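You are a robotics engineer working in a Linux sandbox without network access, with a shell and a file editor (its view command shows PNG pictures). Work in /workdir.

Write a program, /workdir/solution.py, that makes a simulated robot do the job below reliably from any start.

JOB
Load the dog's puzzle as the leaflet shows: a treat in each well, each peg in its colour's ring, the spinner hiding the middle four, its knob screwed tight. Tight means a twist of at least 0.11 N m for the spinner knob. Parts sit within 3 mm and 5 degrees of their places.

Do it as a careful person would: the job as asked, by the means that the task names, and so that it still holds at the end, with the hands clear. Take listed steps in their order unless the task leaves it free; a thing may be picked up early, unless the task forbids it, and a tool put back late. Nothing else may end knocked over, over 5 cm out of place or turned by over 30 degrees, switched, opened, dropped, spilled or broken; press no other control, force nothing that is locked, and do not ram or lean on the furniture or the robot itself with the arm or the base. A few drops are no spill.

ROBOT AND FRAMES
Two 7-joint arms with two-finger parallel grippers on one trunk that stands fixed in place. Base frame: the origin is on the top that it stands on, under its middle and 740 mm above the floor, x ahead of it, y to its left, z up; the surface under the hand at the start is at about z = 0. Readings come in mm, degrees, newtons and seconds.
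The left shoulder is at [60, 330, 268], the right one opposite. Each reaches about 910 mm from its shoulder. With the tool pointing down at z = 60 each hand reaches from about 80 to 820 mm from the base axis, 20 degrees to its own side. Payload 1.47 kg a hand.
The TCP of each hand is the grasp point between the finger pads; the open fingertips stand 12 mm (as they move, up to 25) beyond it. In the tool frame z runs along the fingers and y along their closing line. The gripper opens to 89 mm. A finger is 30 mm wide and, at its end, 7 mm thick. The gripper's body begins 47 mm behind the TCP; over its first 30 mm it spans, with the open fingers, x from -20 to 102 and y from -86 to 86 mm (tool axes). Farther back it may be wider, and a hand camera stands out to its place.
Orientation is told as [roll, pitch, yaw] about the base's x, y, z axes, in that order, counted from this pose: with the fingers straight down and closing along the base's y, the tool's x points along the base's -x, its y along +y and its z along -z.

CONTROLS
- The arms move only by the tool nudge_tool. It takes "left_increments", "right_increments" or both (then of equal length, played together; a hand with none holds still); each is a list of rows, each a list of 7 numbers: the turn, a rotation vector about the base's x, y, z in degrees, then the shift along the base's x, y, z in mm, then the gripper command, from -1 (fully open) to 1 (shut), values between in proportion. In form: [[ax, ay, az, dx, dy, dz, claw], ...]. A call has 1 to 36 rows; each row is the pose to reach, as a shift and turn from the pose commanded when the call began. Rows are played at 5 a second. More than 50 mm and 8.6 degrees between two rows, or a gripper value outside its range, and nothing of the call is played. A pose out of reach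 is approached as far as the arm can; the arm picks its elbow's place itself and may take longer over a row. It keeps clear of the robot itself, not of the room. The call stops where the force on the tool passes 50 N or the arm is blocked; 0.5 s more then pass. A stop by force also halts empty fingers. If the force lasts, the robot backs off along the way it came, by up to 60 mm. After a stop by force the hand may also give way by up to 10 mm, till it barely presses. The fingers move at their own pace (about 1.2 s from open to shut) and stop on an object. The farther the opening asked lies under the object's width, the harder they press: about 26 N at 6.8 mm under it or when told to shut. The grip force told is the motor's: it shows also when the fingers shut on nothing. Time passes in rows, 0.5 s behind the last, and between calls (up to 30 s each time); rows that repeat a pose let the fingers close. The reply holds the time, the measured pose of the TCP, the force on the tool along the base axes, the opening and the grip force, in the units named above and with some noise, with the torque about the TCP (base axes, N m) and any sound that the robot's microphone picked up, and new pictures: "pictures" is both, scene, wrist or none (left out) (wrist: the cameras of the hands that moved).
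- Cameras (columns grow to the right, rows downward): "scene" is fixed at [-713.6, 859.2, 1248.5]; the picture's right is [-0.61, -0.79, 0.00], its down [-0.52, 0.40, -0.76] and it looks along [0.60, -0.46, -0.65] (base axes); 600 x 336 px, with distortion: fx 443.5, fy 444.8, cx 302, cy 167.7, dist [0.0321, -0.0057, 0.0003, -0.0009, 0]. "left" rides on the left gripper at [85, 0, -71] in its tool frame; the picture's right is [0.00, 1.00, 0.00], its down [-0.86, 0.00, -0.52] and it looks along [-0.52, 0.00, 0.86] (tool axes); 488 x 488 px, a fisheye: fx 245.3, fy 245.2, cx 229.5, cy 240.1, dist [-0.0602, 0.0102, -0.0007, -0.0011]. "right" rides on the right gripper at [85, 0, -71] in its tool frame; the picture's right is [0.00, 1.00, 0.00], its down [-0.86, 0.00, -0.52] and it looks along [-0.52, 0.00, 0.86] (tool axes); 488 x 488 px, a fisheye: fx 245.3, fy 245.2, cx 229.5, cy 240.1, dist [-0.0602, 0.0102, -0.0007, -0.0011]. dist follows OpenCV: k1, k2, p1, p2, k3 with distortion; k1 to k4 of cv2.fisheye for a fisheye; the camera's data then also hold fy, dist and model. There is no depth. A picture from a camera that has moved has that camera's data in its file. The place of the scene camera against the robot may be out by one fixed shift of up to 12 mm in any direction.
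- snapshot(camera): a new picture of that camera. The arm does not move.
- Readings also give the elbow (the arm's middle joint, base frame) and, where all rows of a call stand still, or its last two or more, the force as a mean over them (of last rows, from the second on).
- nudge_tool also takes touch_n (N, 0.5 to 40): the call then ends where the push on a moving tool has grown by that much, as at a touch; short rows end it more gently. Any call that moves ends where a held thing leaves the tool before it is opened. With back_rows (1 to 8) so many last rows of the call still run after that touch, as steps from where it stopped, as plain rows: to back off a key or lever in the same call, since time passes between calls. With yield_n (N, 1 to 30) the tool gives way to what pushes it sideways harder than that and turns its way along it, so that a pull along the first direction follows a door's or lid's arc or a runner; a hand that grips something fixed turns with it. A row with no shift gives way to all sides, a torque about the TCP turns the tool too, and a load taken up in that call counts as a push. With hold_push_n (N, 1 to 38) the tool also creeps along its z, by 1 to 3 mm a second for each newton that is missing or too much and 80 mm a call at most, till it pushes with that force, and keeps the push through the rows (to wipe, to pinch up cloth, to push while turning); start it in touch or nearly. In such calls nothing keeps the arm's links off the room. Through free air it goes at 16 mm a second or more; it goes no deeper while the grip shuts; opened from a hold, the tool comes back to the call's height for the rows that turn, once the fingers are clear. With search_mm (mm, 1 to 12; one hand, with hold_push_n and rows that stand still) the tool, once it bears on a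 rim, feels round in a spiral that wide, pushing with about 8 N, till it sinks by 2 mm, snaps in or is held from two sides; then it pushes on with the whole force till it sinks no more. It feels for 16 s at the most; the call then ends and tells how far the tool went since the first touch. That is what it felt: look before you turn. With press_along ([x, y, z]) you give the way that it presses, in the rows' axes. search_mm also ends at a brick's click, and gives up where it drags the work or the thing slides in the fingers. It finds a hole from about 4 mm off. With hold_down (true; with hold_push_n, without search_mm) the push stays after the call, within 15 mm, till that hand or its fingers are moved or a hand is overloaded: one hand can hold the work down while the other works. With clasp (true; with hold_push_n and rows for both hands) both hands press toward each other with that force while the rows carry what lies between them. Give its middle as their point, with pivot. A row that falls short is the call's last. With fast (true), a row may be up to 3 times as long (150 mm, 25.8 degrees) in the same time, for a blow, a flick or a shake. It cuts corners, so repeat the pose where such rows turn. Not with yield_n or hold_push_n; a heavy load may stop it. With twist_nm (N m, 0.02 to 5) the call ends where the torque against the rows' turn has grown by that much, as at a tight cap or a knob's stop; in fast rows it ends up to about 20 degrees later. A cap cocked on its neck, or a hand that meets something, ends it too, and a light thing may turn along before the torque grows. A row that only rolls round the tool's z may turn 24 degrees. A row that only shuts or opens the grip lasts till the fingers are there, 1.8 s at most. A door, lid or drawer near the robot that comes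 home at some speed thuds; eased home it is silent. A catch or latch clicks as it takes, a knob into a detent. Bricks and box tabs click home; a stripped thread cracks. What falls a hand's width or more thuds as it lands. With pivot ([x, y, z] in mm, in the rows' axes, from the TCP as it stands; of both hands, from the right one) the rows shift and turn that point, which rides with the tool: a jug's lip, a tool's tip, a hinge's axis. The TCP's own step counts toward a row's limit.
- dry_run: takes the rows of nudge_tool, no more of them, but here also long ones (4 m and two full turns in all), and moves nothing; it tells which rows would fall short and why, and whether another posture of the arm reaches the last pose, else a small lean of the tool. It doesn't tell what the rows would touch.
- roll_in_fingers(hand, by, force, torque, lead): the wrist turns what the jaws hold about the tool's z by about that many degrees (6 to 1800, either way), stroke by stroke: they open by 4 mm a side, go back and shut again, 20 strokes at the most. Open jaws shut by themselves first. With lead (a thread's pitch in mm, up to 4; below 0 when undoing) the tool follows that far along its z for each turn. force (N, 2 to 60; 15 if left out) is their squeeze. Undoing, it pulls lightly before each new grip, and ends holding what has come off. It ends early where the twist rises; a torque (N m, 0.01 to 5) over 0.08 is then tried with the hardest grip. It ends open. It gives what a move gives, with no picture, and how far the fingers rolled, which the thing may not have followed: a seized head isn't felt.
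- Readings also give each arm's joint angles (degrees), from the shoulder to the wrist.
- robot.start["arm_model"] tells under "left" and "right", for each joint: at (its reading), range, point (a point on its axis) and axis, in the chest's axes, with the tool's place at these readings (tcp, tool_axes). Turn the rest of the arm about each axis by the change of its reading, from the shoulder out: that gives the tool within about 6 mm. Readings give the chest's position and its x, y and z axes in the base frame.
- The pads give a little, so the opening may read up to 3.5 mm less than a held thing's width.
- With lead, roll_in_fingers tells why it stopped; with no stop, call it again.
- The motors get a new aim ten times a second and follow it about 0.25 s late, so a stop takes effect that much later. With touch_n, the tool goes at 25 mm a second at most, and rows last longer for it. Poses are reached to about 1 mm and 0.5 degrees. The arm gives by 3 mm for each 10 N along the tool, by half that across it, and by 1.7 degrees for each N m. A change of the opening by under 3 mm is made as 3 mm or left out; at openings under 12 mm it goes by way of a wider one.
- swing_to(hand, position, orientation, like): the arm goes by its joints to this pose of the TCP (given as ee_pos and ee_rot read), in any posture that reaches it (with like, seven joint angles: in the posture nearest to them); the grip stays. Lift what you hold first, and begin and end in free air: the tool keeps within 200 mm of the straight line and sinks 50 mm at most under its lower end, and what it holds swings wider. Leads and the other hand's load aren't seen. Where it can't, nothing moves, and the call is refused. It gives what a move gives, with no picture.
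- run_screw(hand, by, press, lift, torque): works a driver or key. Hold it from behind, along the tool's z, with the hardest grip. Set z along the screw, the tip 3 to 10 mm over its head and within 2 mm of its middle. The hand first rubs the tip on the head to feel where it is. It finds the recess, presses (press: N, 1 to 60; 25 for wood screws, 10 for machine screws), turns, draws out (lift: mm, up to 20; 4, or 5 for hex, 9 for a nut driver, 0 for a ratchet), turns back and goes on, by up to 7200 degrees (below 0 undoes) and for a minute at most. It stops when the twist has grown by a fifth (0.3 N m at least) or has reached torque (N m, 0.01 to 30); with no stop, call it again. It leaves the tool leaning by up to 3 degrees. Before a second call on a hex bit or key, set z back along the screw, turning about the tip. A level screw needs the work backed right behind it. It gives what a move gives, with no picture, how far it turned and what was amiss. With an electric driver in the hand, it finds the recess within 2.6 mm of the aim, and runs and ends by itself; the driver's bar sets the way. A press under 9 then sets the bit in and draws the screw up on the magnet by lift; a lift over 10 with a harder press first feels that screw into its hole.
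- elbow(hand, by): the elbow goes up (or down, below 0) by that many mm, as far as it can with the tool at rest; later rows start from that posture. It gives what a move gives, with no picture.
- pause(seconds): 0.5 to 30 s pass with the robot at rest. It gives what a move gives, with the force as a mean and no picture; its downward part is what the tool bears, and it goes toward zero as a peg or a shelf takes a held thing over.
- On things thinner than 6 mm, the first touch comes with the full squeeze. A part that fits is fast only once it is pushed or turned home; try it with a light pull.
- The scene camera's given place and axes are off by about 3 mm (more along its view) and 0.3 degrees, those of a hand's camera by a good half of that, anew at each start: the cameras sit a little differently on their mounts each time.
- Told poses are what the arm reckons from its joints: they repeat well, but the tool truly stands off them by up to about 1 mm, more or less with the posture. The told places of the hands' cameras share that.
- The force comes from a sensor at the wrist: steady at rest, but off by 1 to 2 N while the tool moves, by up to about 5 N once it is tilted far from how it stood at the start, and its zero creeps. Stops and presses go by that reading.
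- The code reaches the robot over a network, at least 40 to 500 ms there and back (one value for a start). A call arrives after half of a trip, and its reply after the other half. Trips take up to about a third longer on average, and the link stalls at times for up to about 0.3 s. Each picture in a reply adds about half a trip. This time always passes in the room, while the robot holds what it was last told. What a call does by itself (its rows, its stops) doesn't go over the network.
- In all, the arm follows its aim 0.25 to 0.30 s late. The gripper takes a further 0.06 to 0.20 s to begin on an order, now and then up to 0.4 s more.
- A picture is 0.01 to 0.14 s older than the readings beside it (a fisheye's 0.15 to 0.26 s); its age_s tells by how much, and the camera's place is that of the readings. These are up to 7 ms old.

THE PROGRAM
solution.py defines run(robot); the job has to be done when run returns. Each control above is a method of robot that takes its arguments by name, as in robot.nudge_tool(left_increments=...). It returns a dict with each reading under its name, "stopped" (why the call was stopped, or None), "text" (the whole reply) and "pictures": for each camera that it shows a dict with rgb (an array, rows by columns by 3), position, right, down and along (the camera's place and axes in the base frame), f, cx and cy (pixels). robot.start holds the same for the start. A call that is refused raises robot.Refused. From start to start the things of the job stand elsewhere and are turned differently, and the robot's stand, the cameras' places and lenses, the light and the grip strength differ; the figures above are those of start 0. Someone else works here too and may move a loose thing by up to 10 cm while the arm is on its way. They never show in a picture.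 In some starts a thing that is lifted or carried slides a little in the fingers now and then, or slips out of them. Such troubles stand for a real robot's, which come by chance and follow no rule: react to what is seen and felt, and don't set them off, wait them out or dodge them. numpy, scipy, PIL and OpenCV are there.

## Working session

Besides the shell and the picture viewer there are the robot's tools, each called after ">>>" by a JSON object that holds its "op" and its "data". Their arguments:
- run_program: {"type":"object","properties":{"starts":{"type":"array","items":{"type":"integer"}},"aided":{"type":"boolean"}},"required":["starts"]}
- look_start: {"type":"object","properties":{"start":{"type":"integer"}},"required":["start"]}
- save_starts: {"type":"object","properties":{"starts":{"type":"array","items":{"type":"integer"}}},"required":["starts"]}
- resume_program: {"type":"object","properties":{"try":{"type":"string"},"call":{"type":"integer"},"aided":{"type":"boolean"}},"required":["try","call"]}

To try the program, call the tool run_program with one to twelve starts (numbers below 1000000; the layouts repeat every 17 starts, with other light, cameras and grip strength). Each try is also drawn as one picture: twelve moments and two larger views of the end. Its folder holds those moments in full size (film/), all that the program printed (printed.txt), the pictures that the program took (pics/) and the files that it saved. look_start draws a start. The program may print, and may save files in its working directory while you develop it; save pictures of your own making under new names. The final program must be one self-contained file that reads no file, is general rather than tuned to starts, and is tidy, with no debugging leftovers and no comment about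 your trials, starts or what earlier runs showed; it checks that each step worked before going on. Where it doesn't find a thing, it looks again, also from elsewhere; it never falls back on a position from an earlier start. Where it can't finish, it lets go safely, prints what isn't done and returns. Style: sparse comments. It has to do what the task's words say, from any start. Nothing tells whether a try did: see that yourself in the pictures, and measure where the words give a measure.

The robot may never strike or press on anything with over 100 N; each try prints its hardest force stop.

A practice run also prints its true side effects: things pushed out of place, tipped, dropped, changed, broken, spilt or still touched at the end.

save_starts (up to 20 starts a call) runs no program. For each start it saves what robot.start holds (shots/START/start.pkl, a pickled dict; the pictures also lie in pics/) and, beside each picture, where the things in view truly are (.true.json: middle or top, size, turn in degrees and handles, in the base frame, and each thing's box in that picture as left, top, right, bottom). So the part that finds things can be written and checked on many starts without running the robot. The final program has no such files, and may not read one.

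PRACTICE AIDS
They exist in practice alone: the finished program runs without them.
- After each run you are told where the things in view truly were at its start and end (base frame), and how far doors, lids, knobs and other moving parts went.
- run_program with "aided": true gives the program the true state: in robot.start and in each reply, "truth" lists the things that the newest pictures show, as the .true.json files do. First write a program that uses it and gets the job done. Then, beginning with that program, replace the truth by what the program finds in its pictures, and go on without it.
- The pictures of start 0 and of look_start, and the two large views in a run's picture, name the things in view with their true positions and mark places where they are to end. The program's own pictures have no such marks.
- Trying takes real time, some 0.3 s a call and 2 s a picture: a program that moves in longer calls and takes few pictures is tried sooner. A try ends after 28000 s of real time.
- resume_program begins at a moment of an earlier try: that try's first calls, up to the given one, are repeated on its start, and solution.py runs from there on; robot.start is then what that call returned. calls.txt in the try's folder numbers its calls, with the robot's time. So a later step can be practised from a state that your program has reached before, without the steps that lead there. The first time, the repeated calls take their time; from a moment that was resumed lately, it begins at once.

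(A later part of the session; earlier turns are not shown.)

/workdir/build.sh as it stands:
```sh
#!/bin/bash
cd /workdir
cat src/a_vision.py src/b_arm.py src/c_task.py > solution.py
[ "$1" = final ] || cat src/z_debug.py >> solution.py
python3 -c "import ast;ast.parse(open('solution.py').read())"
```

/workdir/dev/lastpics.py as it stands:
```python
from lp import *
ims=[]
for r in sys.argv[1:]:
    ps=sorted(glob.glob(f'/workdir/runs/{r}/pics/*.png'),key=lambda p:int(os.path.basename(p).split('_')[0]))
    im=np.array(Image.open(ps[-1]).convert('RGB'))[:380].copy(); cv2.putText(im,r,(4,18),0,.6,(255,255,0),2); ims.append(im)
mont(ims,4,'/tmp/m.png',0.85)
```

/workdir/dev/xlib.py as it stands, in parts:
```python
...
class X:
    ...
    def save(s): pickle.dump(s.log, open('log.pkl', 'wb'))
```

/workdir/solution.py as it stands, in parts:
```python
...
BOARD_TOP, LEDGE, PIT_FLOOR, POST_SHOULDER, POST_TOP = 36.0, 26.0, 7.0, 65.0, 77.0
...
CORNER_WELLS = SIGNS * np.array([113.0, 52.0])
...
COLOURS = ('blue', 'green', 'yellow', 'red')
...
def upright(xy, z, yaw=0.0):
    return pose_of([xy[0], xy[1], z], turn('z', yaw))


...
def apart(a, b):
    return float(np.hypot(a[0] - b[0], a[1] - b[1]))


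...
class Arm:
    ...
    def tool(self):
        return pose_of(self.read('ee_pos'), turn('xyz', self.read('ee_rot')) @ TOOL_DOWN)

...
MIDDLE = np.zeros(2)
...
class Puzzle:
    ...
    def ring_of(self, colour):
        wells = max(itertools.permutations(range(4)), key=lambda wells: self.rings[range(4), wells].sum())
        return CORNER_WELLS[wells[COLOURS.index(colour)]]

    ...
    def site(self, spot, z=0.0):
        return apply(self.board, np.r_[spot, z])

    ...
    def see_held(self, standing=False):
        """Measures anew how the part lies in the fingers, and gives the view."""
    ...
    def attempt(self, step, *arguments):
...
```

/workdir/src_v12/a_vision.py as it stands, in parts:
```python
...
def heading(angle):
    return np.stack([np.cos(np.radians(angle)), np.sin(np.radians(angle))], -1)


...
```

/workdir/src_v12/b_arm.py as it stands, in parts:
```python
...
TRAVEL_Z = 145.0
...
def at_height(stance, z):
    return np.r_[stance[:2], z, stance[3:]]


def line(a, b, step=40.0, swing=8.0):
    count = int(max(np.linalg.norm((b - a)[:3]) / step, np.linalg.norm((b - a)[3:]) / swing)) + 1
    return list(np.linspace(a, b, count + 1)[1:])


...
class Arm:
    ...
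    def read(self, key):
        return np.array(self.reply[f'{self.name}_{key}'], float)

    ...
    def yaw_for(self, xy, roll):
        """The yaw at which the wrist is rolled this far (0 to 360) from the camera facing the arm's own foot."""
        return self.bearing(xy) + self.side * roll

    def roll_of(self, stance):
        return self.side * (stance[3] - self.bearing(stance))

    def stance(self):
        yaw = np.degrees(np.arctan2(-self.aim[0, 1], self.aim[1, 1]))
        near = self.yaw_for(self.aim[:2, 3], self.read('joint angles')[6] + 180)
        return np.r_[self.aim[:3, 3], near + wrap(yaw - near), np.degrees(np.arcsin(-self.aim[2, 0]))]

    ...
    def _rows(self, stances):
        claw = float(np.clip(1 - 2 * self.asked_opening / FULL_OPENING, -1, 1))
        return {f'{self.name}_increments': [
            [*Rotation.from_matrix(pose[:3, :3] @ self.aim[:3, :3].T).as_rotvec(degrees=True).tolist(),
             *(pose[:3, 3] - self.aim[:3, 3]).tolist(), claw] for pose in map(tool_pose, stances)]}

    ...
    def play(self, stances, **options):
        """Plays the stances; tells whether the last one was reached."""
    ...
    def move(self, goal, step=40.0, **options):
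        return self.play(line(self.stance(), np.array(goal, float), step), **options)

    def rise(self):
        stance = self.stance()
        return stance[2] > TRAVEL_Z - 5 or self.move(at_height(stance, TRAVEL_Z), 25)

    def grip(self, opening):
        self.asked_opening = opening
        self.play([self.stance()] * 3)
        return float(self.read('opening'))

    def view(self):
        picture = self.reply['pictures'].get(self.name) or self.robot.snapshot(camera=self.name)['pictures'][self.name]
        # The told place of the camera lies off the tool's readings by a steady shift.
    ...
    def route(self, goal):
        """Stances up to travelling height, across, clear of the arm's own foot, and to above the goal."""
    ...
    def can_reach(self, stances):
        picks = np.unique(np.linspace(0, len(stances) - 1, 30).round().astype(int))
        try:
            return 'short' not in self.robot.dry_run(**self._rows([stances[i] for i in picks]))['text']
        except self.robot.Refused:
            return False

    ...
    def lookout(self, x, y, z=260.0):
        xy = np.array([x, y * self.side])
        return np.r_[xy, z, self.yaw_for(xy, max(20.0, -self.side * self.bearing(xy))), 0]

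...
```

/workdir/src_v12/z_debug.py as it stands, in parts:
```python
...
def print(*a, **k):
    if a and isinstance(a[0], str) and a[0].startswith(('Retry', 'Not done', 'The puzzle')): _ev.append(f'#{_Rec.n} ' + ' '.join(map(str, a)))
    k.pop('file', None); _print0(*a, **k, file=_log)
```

```bash
cd /workdir/runs/059_start217; python3 -c "
from PIL import Image
import glob, json
fs=sorted(glob.glob('pics/*.png'))[-8:]
print(fs)
im=Image.new('RGB',(488*4,488*2))
for i,f in enumerate(fs):
    im.paste(Image.open(f).convert('RGB'),((i%4)*488,(i//4)*488))
    j=json.load(open(f[:-4]+'.json')); print(f,{k:j[k] for k in j if k in('position','along','right')})
im.resize((1600,800)).save('/tmp/m.png')
"; ls film
```

```text
['pics/326_left.png', 'pics/329_left.png', 'pics/334_left.png', 'pics/336_left.png', 'pics/340_left.png', 'pics/347_left.png', 'pics/350_left.png', 'pics/353_left.png']
pics/326_left.png {'position': [492.5, -2.6, 158.2], 'right': [0.9971, -0.0754, 0.0044], 'along': [-0.0351, -0.5142, -0.857]}
pics/329_left.png {'position': [492.3, -1.6, 123.0], 'right': [0.9971, -0.0753, 0.0037], 'along': [-0.0356, -0.514, -0.8571]}
pics/334_left.png {'position': [266.4, 24.5, 215.3], 'right': [-0.8929, -0.4504, 0.0018], 'along': [-0.235, 0.4625, -0.8549]}
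pics/336_left.png {'position': [267.1, 24.7, 165.4], 'right': [-0.8927, -0.4507, -0.0045], 'along': [-0.2278, 0.4598, -0.8583]}
pics/340_left.png {'position': [266.9, 24.8, 216.6], 'right': [-0.8921, -0.4519, -0.0002], 'along': [-0.2316, 0.4577, -0.8584]}
pics/347_left.png {'position': [225.8, -193.5, 216.0], 'right': [0.3152, -0.9491, -0.003], 'along': [-0.4898, -0.1599, -0.8571]}
pics/350_left.png {'position': [223.0, -195.5, 158.5], 'right': [0.3222, -0.9467, 0.0012], 'along': [-0.4878, -0.1672, -0.8569]}
pics/353_left.png {'position': [222.6, -196.2, 122.8], 'right': [0.3221, -0.9467, 0.0014], 'along': [-0.4875, -0.1671, -0.857]}
00_0s.png
01_25s.png
02_55s.png
03_72s.png
04_98s.png
05_127s.png
06_161s.png
07_200s.png
08_302s.png
09_414s.png
10_518s.png
11_636s.png
```

View /tmp/m.png

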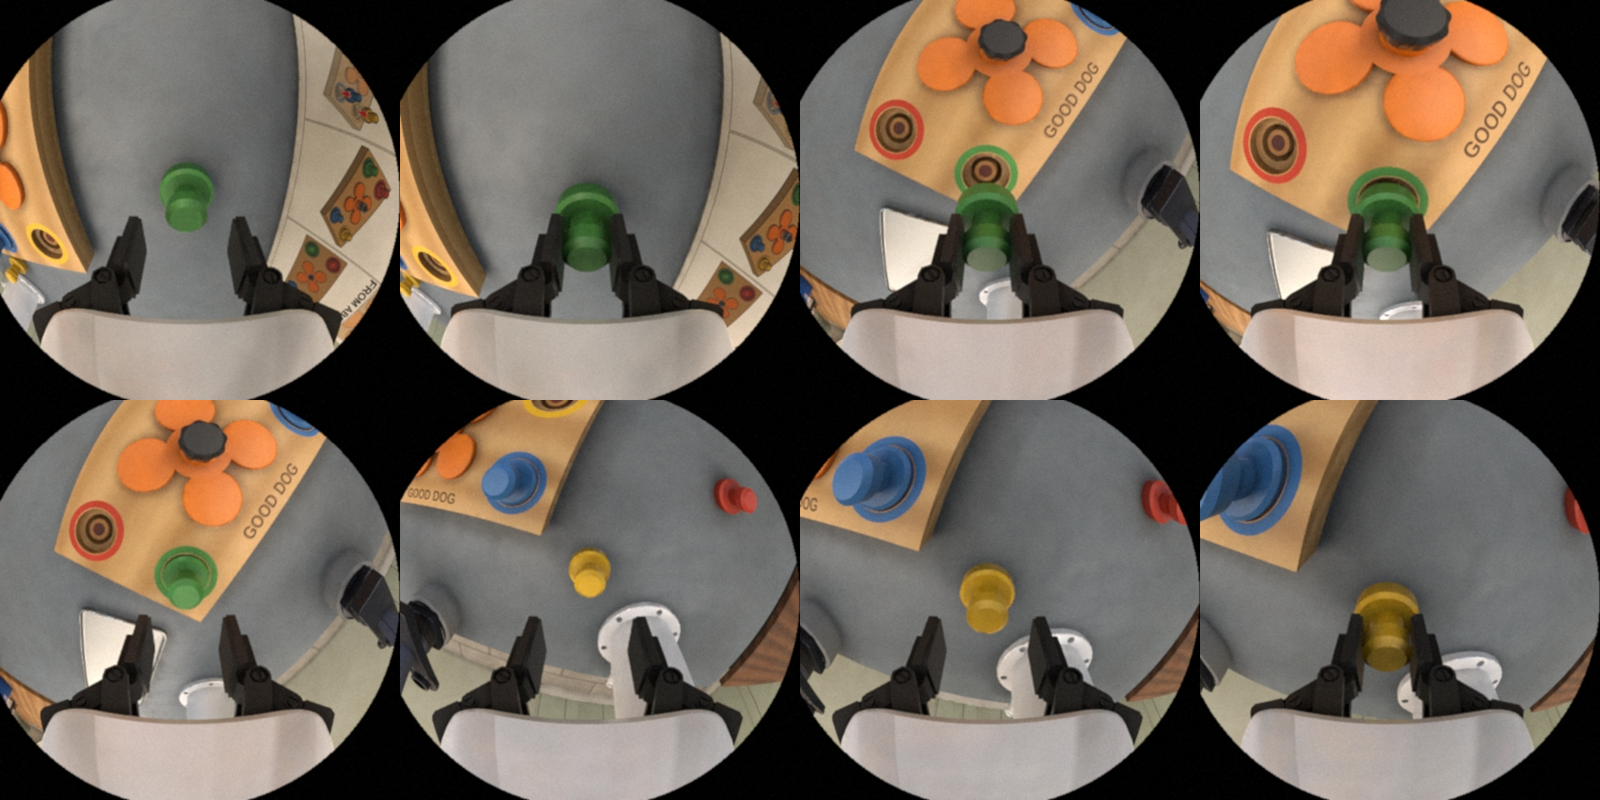

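```bash
cd /workdir; cat src/a_vision.py src/b_arm.py src/c_task.py > solution.py; cat >> solution.py <<'EOF'

def run(robot):
    np.set_printoptions(precision=1, suppress=True, linewidth=200)
    S = robot.start
    for h in ('left', 'right'):
        print(h, S[h+'_ee_pos'], S[h+'_ee_rot'], S[h+'_joint angles'], S[h+'_elbow'], S[h+'_force'], S[h+'_opening'])
    print('stopped', S['stopped']); print(S['text'][:600])
    arm = Arm(robot, 'left'); arm.asked_opening = 0
    st = arm.stance(); print(st, arm.roll_of(st))
    for d in ([0,0,0,0,0],[10,0,0,0,0],[40,0,0,0,0],[0,10,0,0,0],[0,40,0,0,0],[30,30,0,0,0],[0,0,-30,0,0],[0,0,30,0,0],[0,0,0,8,0],[0,0,0,-8,0],[0,0,0,0,8],[0,0,0,0,-8]):
        r = robot.dry_run(**arm._rows([st + np.array(d)]))
        print(d, r['text'][:260])
    goal = np.r_[321, -129, 145, arm.yaw_for((321,-129), 90), 0]
    print(robot.dry_run(**arm._rows(arm.route(goal)))['text'][:600])
    r = robot.nudge_tool(**arm._rows(arm.route(arm.lookout(320,450))[:36]))
    print(r['text'][:900])
EOF
```

```text
(no output)
```

>>> {"op": "resume_program", "data": {"try": "059_start217", "call": 314}}

```text
start 217: the program ran to its end; ended at 607 s after 14 calls; force stops 0; side effects: dp yellow is still touched; picture: runs/060_start217/film.png
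truly, at the start (base frame, mm): dog puzzle board middle [275.0, -14.0, 39.0], turned -93.0 degrees; dog treat middle [214.0, 414.0, 12.0], turned -81.0 degrees; dog treat middle [218.0, 359.0, 12.0], turned -81.0 degrees; dog treat middle [231.0, 302.0, 12.0], turned -81.0 degrees; dog treat middle [236.0, 243.0, 12.0], turned -81.0 degrees; dog treat middle [271.0, 421.0, 12.0], turned -81.0 degrees; dog treat middle [276.0, 366.0, 12.0], turned -81.0 degrees; dog treat middle [288.0, 312.0, 12.0], turned -81.0 degrees; dog treat middle [294.0, 254.0, 12.0], turned -81.0 degrees; puzzle peg middle [300.0, -352.0, 26.0], turned 140.0 degrees; puzzle peg middle [142.0, -223.0, 26.0], turned 21.0 degrees; puzzle peg middle [487.0, -87.0, 26.0], turned -72.0 degrees; puzzle peg middle [486.0, 10.0, 26.0], turned 176.0 degrees; clover spinner middle [493.0, 381.0, 14.0], turned 73.0 degrees; spinner knob middle [422.0, -243.0, 10.0], turned 24.0 degrees; treat tin middle [254.0, 333.0, 5.0], turned -81.0 degrees
truly, at the end (base frame, mm): dog puzzle board middle [275.0, -14.0, 39.0], turned -93.0 degrees; dog treat middle [217.0, -125.0, 16.0], turned -89.0 degrees; dog treat middle [229.0, 103.0, 16.0], turned -116.0 degrees; dog treat middle [333.0, 97.0, 16.0], turned 174.0 degrees; dog treat middle [321.0, -129.0, 16.0], turned 32.0 degrees; dog treat middle [306.0, -49.0, 16.0], turned 126.0 degrees; dog treat middle [309.0, 17.0, 16.0], turned 135.0 degrees; dog treat middle [240.0, -43.0, 16.0], turned -120.0 degrees; dog treat middle [244.0, 20.0, 16.0], turned -123.0 degrees; puzzle peg middle [300.0, -352.0, 26.0], turned 140.0 degrees; puzzle peg middle [142.0, -223.0, 99.0], turned 21.0 degrees; puzzle peg middle [229.0, 101.0, 52.0], turned 139.0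 degrees; puzzle peg middle [217.0, -124.0, 52.0], turned -78.0 degrees; clover spinner middle [275.0, -14.0, 50.0], turned -3.0 degrees; spinner knob middle [275.0, -14.0, 75.0], turned 83.0 degrees; can of pet food middle [705.0, -505.0, 55.0], turned -115.0 degrees
-0.4, 0.2]
left_ft_torque: [0.07, -0.06, 0.01]
left_opening: 29.5
left_gripper_force: 27.8
left_joint angles: [45.4, 29.6, 42.1, 103.1, -23.5, 56.3, 115.8]
left_elbow: [161.0, 178.0, 503.0]
left hand out of reach, approached as far as the arm can: row 4 (row 4: the arm would meet the other arm; short by 19.0 mm and 0.0 degrees)
right_ee_pos: [320.0, -450.3, 259.9]
right_ee_rot: [-0.2, 0.1, -45.1]
right_force: [0.2, -0.4, 0.2]
right_ft_torque: [0.04, 0.04, -0.05]
right_opening: 49.9
right_gripper_for
[ 142.  -223.2  125.6  198.8   -0. ] 280.36852671138314
[0, 0, 0, 0, 0] every row is in reach
[10, 0, 0, 0, 0] every row is in reach
[40, 0, 0, 0, 0] every row is in reach
[0, 10, 0, 0, 0] every row is in reach
[0, 40, 0, 0, 0] every row is in reach
[30, 30, 0, 0, 0] every row is in reach
[0, 0, -30, 0, 0] every row is in reach
[0, 0, 30, 0, 0] left hand would fall short: row 1 (row 1: the arm would meet the other arm; short by 30.0 mm and 0.0 degrees; no clear posture reaches the last pose from here; it does with the tool turned by [-14.0, -5.0, 0.0] degrees about the base axes)
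[0, 0, 0, 8, 0] every row is in reach
[0, 0, 0, -8, 0] every row is in reach
[0, 0, 0, 0, 8] every row is in reach
[0, 0, 0, 0, -8] left hand would fall short: row 1 (row 1: the arm would meet the other arm; short by 0.0 mm and 8.0 degrees; no clear posture reaches the last pose from here; it does with the tool turned by [-13.0, 7.0, -1.0] degrees about the base axes)
left hand would fall short: row 1 (row 1: the arm would meet the other arm; short by 19.0 mm and 0.0 degrees; another posture of the arm reaches the last pose)
t: 606.9
left_ee_pos: [142.0, -223.2, 125.3]
left_ee_rot: [0.1, 0.0, -161.2]
left_force: [-0.2, -0.5, 0.1]
left_ft_torque: [0.08, -0.04, 0.01]
left_opening: 29.5
left_gripper_force: 28.1
left_joint angles: [45.4, 29.7, 42.0, 103.1, -23.5, 56.3, 115.8]
left_elbow: [161.0, 178.0, 503.0]
left hand out of reach, approached as far as the arm can: row 1 (row 1: the arm would meet the other arm; short by 19.0 mm and 0.0 degrees)
right_ee_pos: [320.0, -450.3, 259.9]
right_ee_rot: [-0.2, 0.1, -45.1]
right_force: [0.0, -0.4, 0.2]
right_ft_torque: [0.03, 0.02, -0.05]
right_opening: 49.9
right_gripper_force: 0.0
right_joint angles: [21.2, -47.9, -34.4, 143.3, -25.2, 80.4, -133.7]
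right_elbow: [-105.1, -426.1, 496.0]
left joints allow a turn about the tool's z of: [100.0, -70.0]
chest position: [-0.1, -0.0, 267.9]
chest axes: [[1.0, 0.0, 0.0], [0.0, 1.0, 0.0], [0.0, 0.0, 1.0]]
```

```bash
cd /workdir; head -c 700 runs/060_start217/printed.txt; python3 - <<'EOF'
import re
p='src/b_arm.py'; s=open(p).read()
old='''    def rise(self):
        stance = self.stance()
        return stance[2] > TRAVEL_Z - 5 or self.move(at_height(stance, TRAVEL_Z), 25)
'''
new='''    def rise(self):
        """Goes up to travelling height; aslant, where the robot itself is in the way."""
        if self.stance()[2] > TRAVEL_Z - 5 or self.move(at_height(self.stance(), TRAVEL_Z), 25):
            return True
        stance = self.stance()
        for length, angle in itertools.product((25, 50), (0, 45, -45, 90, -90)):
            path = line(stance, np.r_[stance[:2] + length * heading(self.side * angle), TRAVEL_Z, stance[3:]], 10)
            if not self.reply['stopped'] and self.can_reach(path):
                return self.play(path)
        return False
'''
assert old in s
open(p,'w').write(s.replace(old,new))
EOF
cd dev; python3 lastpics.py $(cd ../runs; ls -d 059_*)
```

```text
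left [142.0, -223.2, 125.6] [0.0, 0.0, -161.2] [45.4, 29.6, 42.1, 103.1, -23.5, 56.3, 115.8] [161.0, 178.0, 503.0] [-0.4, -0.4, 0.2] 29.5
right [320.0, -450.3, 259.9] [-0.2, 0.1, -45.1] [21.2, -47.9, -34.4, 143.3, -25.2, 80.4, -133.7] [-105.1, -426.1, 496.0] [0.2, -0.4, 0.2] 49.9
stopped None
t: 605.3
left_ee_pos: [142.0, -223.2, 125.6]
left_ee_rot: [0.0, 0.0, -161.2]
left_force: [-0.4, -0.4, 0.2]
left_ft_torque: [0.07, -0.06, 0.01]
left_opening: 29.5
left_gripper_force: 27.8
left_joint angles: [45.4, 29.6, 42.1, 103.1, -23.5, 56.3, 115.8]
left_elbow: [161.0, 178.0, 503.0]
left hand out of reach, approached as far as the arm can: row 4 (row 4: the arm would meet the other arm; short by 19.0 
```

View /tmp/m.png

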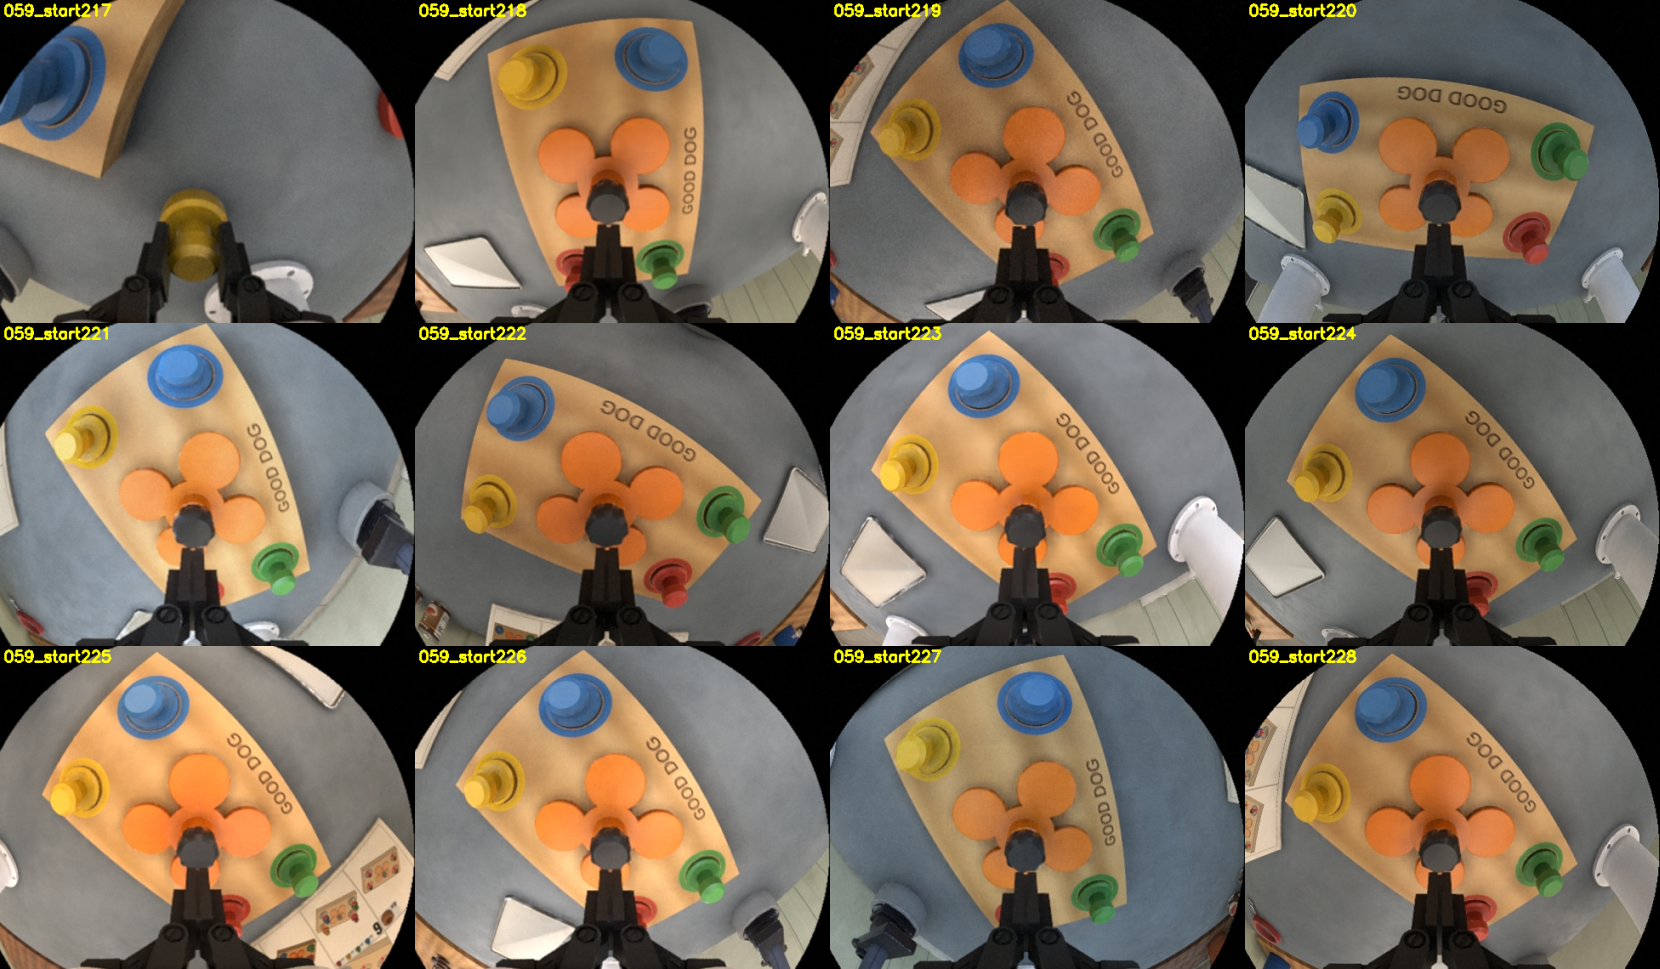

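```bash
cd /workdir; ./build.sh; cat >> solution.py <<'EOF'

def _work(self):
    self.fitted = {'spinner': upright(MIDDLE, BOARD_TOP), 'knob': upright(MIDDLE, POST_SHOULDER)}
    self.board = upright((275, -14), 0, -93)
    arm = self.arm = self.arms[0]; arm.asked_opening = 0
    self.arms[1].parked = True; self.arms[1].asked_opening = 50
    self.load = self.kind = 'yellow'; self.held = np.linalg.inv(arm.tool()) @ upright((142, -223), 0)
    self.see_held(standing=True)
    print('rise', arm.rise(), arm.stance())
    arm.calibrated = True
    spots = {'blue': (217, -124), 'green': (229, 101), 'yellow': (321, -129), 'red': (333, 97)}
    for i, c in enumerate(COLOURS):
        j = int(np.argmin([apart(self.site(w), spots[c]) for w in CORNER_WELLS])); self.rings[i, j] = 100
    for c in ('blue', 'green'): self.fitted[c] = upright(self.ring_of(c), LEDGE)
    return [c for c in ['yellow'] if not self.attempt(self.put_peg, c)]
Puzzle.work = _work
TRIES = 2
EOF
```

```text
(no output)
```

>>> {"op": "resume_program", "data": {"try": "059_start217", "call": 313}}

```text
start 217: the program ran to its end; ended at 637 s after 21 calls; force stops 0; side effects: none; picture: runs/061_start217/film.png
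truly, at the start (base frame, mm): dog puzzle board middle [275.0, -14.0, 39.0], turned -93.0 degrees; dog treat middle [214.0, 414.0, 12.0], turned -81.0 degrees; dog treat middle [218.0, 359.0, 12.0], turned -81.0 degrees; dog treat middle [231.0, 302.0, 12.0], turned -81.0 degrees; dog treat middle [236.0, 243.0, 12.0], turned -81.0 degrees; dog treat middle [271.0, 421.0, 12.0], turned -81.0 degrees; dog treat middle [276.0, 366.0, 12.0], turned -81.0 degrees; dog treat middle [288.0, 312.0, 12.0], turned -81.0 degrees; dog treat middle [294.0, 254.0, 12.0], turned -81.0 degrees; puzzle peg middle [300.0, -352.0, 26.0], turned 140.0 degrees; puzzle peg middle [142.0, -223.0, 26.0], turned 21.0 degrees; puzzle peg middle [487.0, -87.0, 26.0], turned -72.0 degrees; puzzle peg middle [486.0, 10.0, 26.0], turned 176.0 degrees; clover spinner middle [493.0, 381.0, 14.0], turned 73.0 degrees; spinner knob middle [422.0, -243.0, 10.0], turned 24.0 degrees; treat tin middle [254.0, 333.0, 5.0], turned -81.0 degrees
truly, at the end (base frame, mm): dog puzzle board middle [275.0, -14.0, 39.0], turned -93.0 degrees; dog treat middle [333.0, 97.0, 16.0], turned 174.0 degrees; puzzle peg middle [300.0, -352.0, 26.0], turned 140.0 degrees; puzzle peg middle [320.0, -130.0, 52.0], turned 82.0 degrees; puzzle peg middle [229.0, 101.0, 52.0], turned 139.0 degrees; puzzle peg middle [217.0, -124.0, 52.0], turned -78.0 degrees; clover spinner middle [275.0, -14.0, 50.0], turned -3.0 degrees; spinner knob middle [275.0, -14.0, 75.0], turned 83.0 degrees; treat tin middle [254.0, 333.0, 5.0], turned -81.0 degrees; can of pet food middle [705.0, -505.0, 55.0], turned -115.0 degrees
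#21 The puzzle is loaded.
```

```bash
cd /workdir; cut -c1-220 runs/061_start217/log.txt | head -14
```

```text
   fit see_held yellow [ 143.17 -221.83   -0.  ] yaw -0.0 lean 0.0 d[-1.48 -0.73 -0.  ] m0.71
#1 t605.3 l move<rise<_work  p[142.4, -223.3, 126.2] r[0.1, 0.0, -161.2] F[0.0, -0.4, -0.1] T0.01 w29.5/27.7 J3=42.1  left hand out of reach, approached as far as the arm can: row 4 (row 4: the arm would meet the other a
#3 t606.8 l rise<_work<<module>  p[167.8, -222.8, 145.0] r[0.1, 0.0, -161.2] F[-0.1, -0.4, 0.0] T0.01 w29.5/28.1 J3=42.1 
rise True [ 167.5  -223.18  145.    198.8    -0.  ]
#5 t609.6 l travel<approach<bring<put_on<put_peg  p[321.7, -129.8, 144.5] r[-0.2, 0.0, -100.3] F[0.1, -0.4, 0.0] T0.02 w29.5/28.0 J3=31.0 
   fit see_held yellow [ 320.81 -128.74   92.24] yaw 60.9 lean 0.3 d[ 0.    0.36 -0.37] m0.89
   fit see_held yellow [ 320.8  -128.74   92.24] yaw 60.9 lean 0.3 d[0.   0.35 3.63] m0.89
   fit see_held yellow [ 320.61 -128.7    89.62] yaw 60.9 lean 0.3 d[0.   0.15 5.01] m0.21
   fit see_held yellow [ 320.77 -129.78   91.17] yaw 60.9 lean 0.3 d[ 1.03  0.15 -1.07] m0.95
   fit refine board [274.11 -12.75  -0.75] yaw -93.3 lean 0.1 d[-0.89  1.25 -0.75] m0.99
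#7 t611.2 l align<bring<put_on<put_peg  p[319.9, -129.6, 94.0] r[-0.2, 0.0, -100.4] F[-0.1, -0.3, 0.1] T0.02 w29.5/27.9 J3=28.9 
   fit see_held yellow [ 319.14 -128.56   41.34] yaw 60.8 lean 0.3 d[ 0.    0.13 -0.4 ] m0.95
   fit see_held yellow [ 319.14 -128.56   41.32] yaw 60.8 lean 0.3 d[0.   0.12 3.58] m0.95
   fit see_held yellow [ 319.14 -128.56   41.3 ] yaw 60.8 lean 0.3 d[0.   0.13 7.56] m0.95
```

```bash
cd /workdir; ./build.sh final; cp solution.py final_v13.py; rm -rf src_v13; cp -r src src_v13; diff final_v12.py solution.py; awk 'length>135' solution.py | wc -l; python3 -m pyflakes solution.py 2>&1 | head; md5sum solution.py
```

```text
674a675,677
>         """Goes up to travelling height; aslant, where the robot itself is in the way."""
>         if self.stance()[2] > TRAVEL_Z - 5 or self.move(at_height(self.stance(), TRAVEL_Z), 25):
>             return True
676c679,683
<         return stance[2] > TRAVEL_Z - 5 or self.move(at_height(stance, TRAVEL_Z), 25)
---
>         for length, angle in itertools.product((25, 50), (0, 45, -45, 90, -90)):
>             path = line(stance, np.r_[stance[:2] + length * heading(self.side * angle), TRAVEL_Z, stance[3:]], 10)
>             if not self.reply['stopped'] and self.can_reach(path):
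>                 return self.play(path)
>         return False
0
python3.13: No module named pyflakes
d8c6dbbbc6779f09c406ef331de32528  solution.py
```

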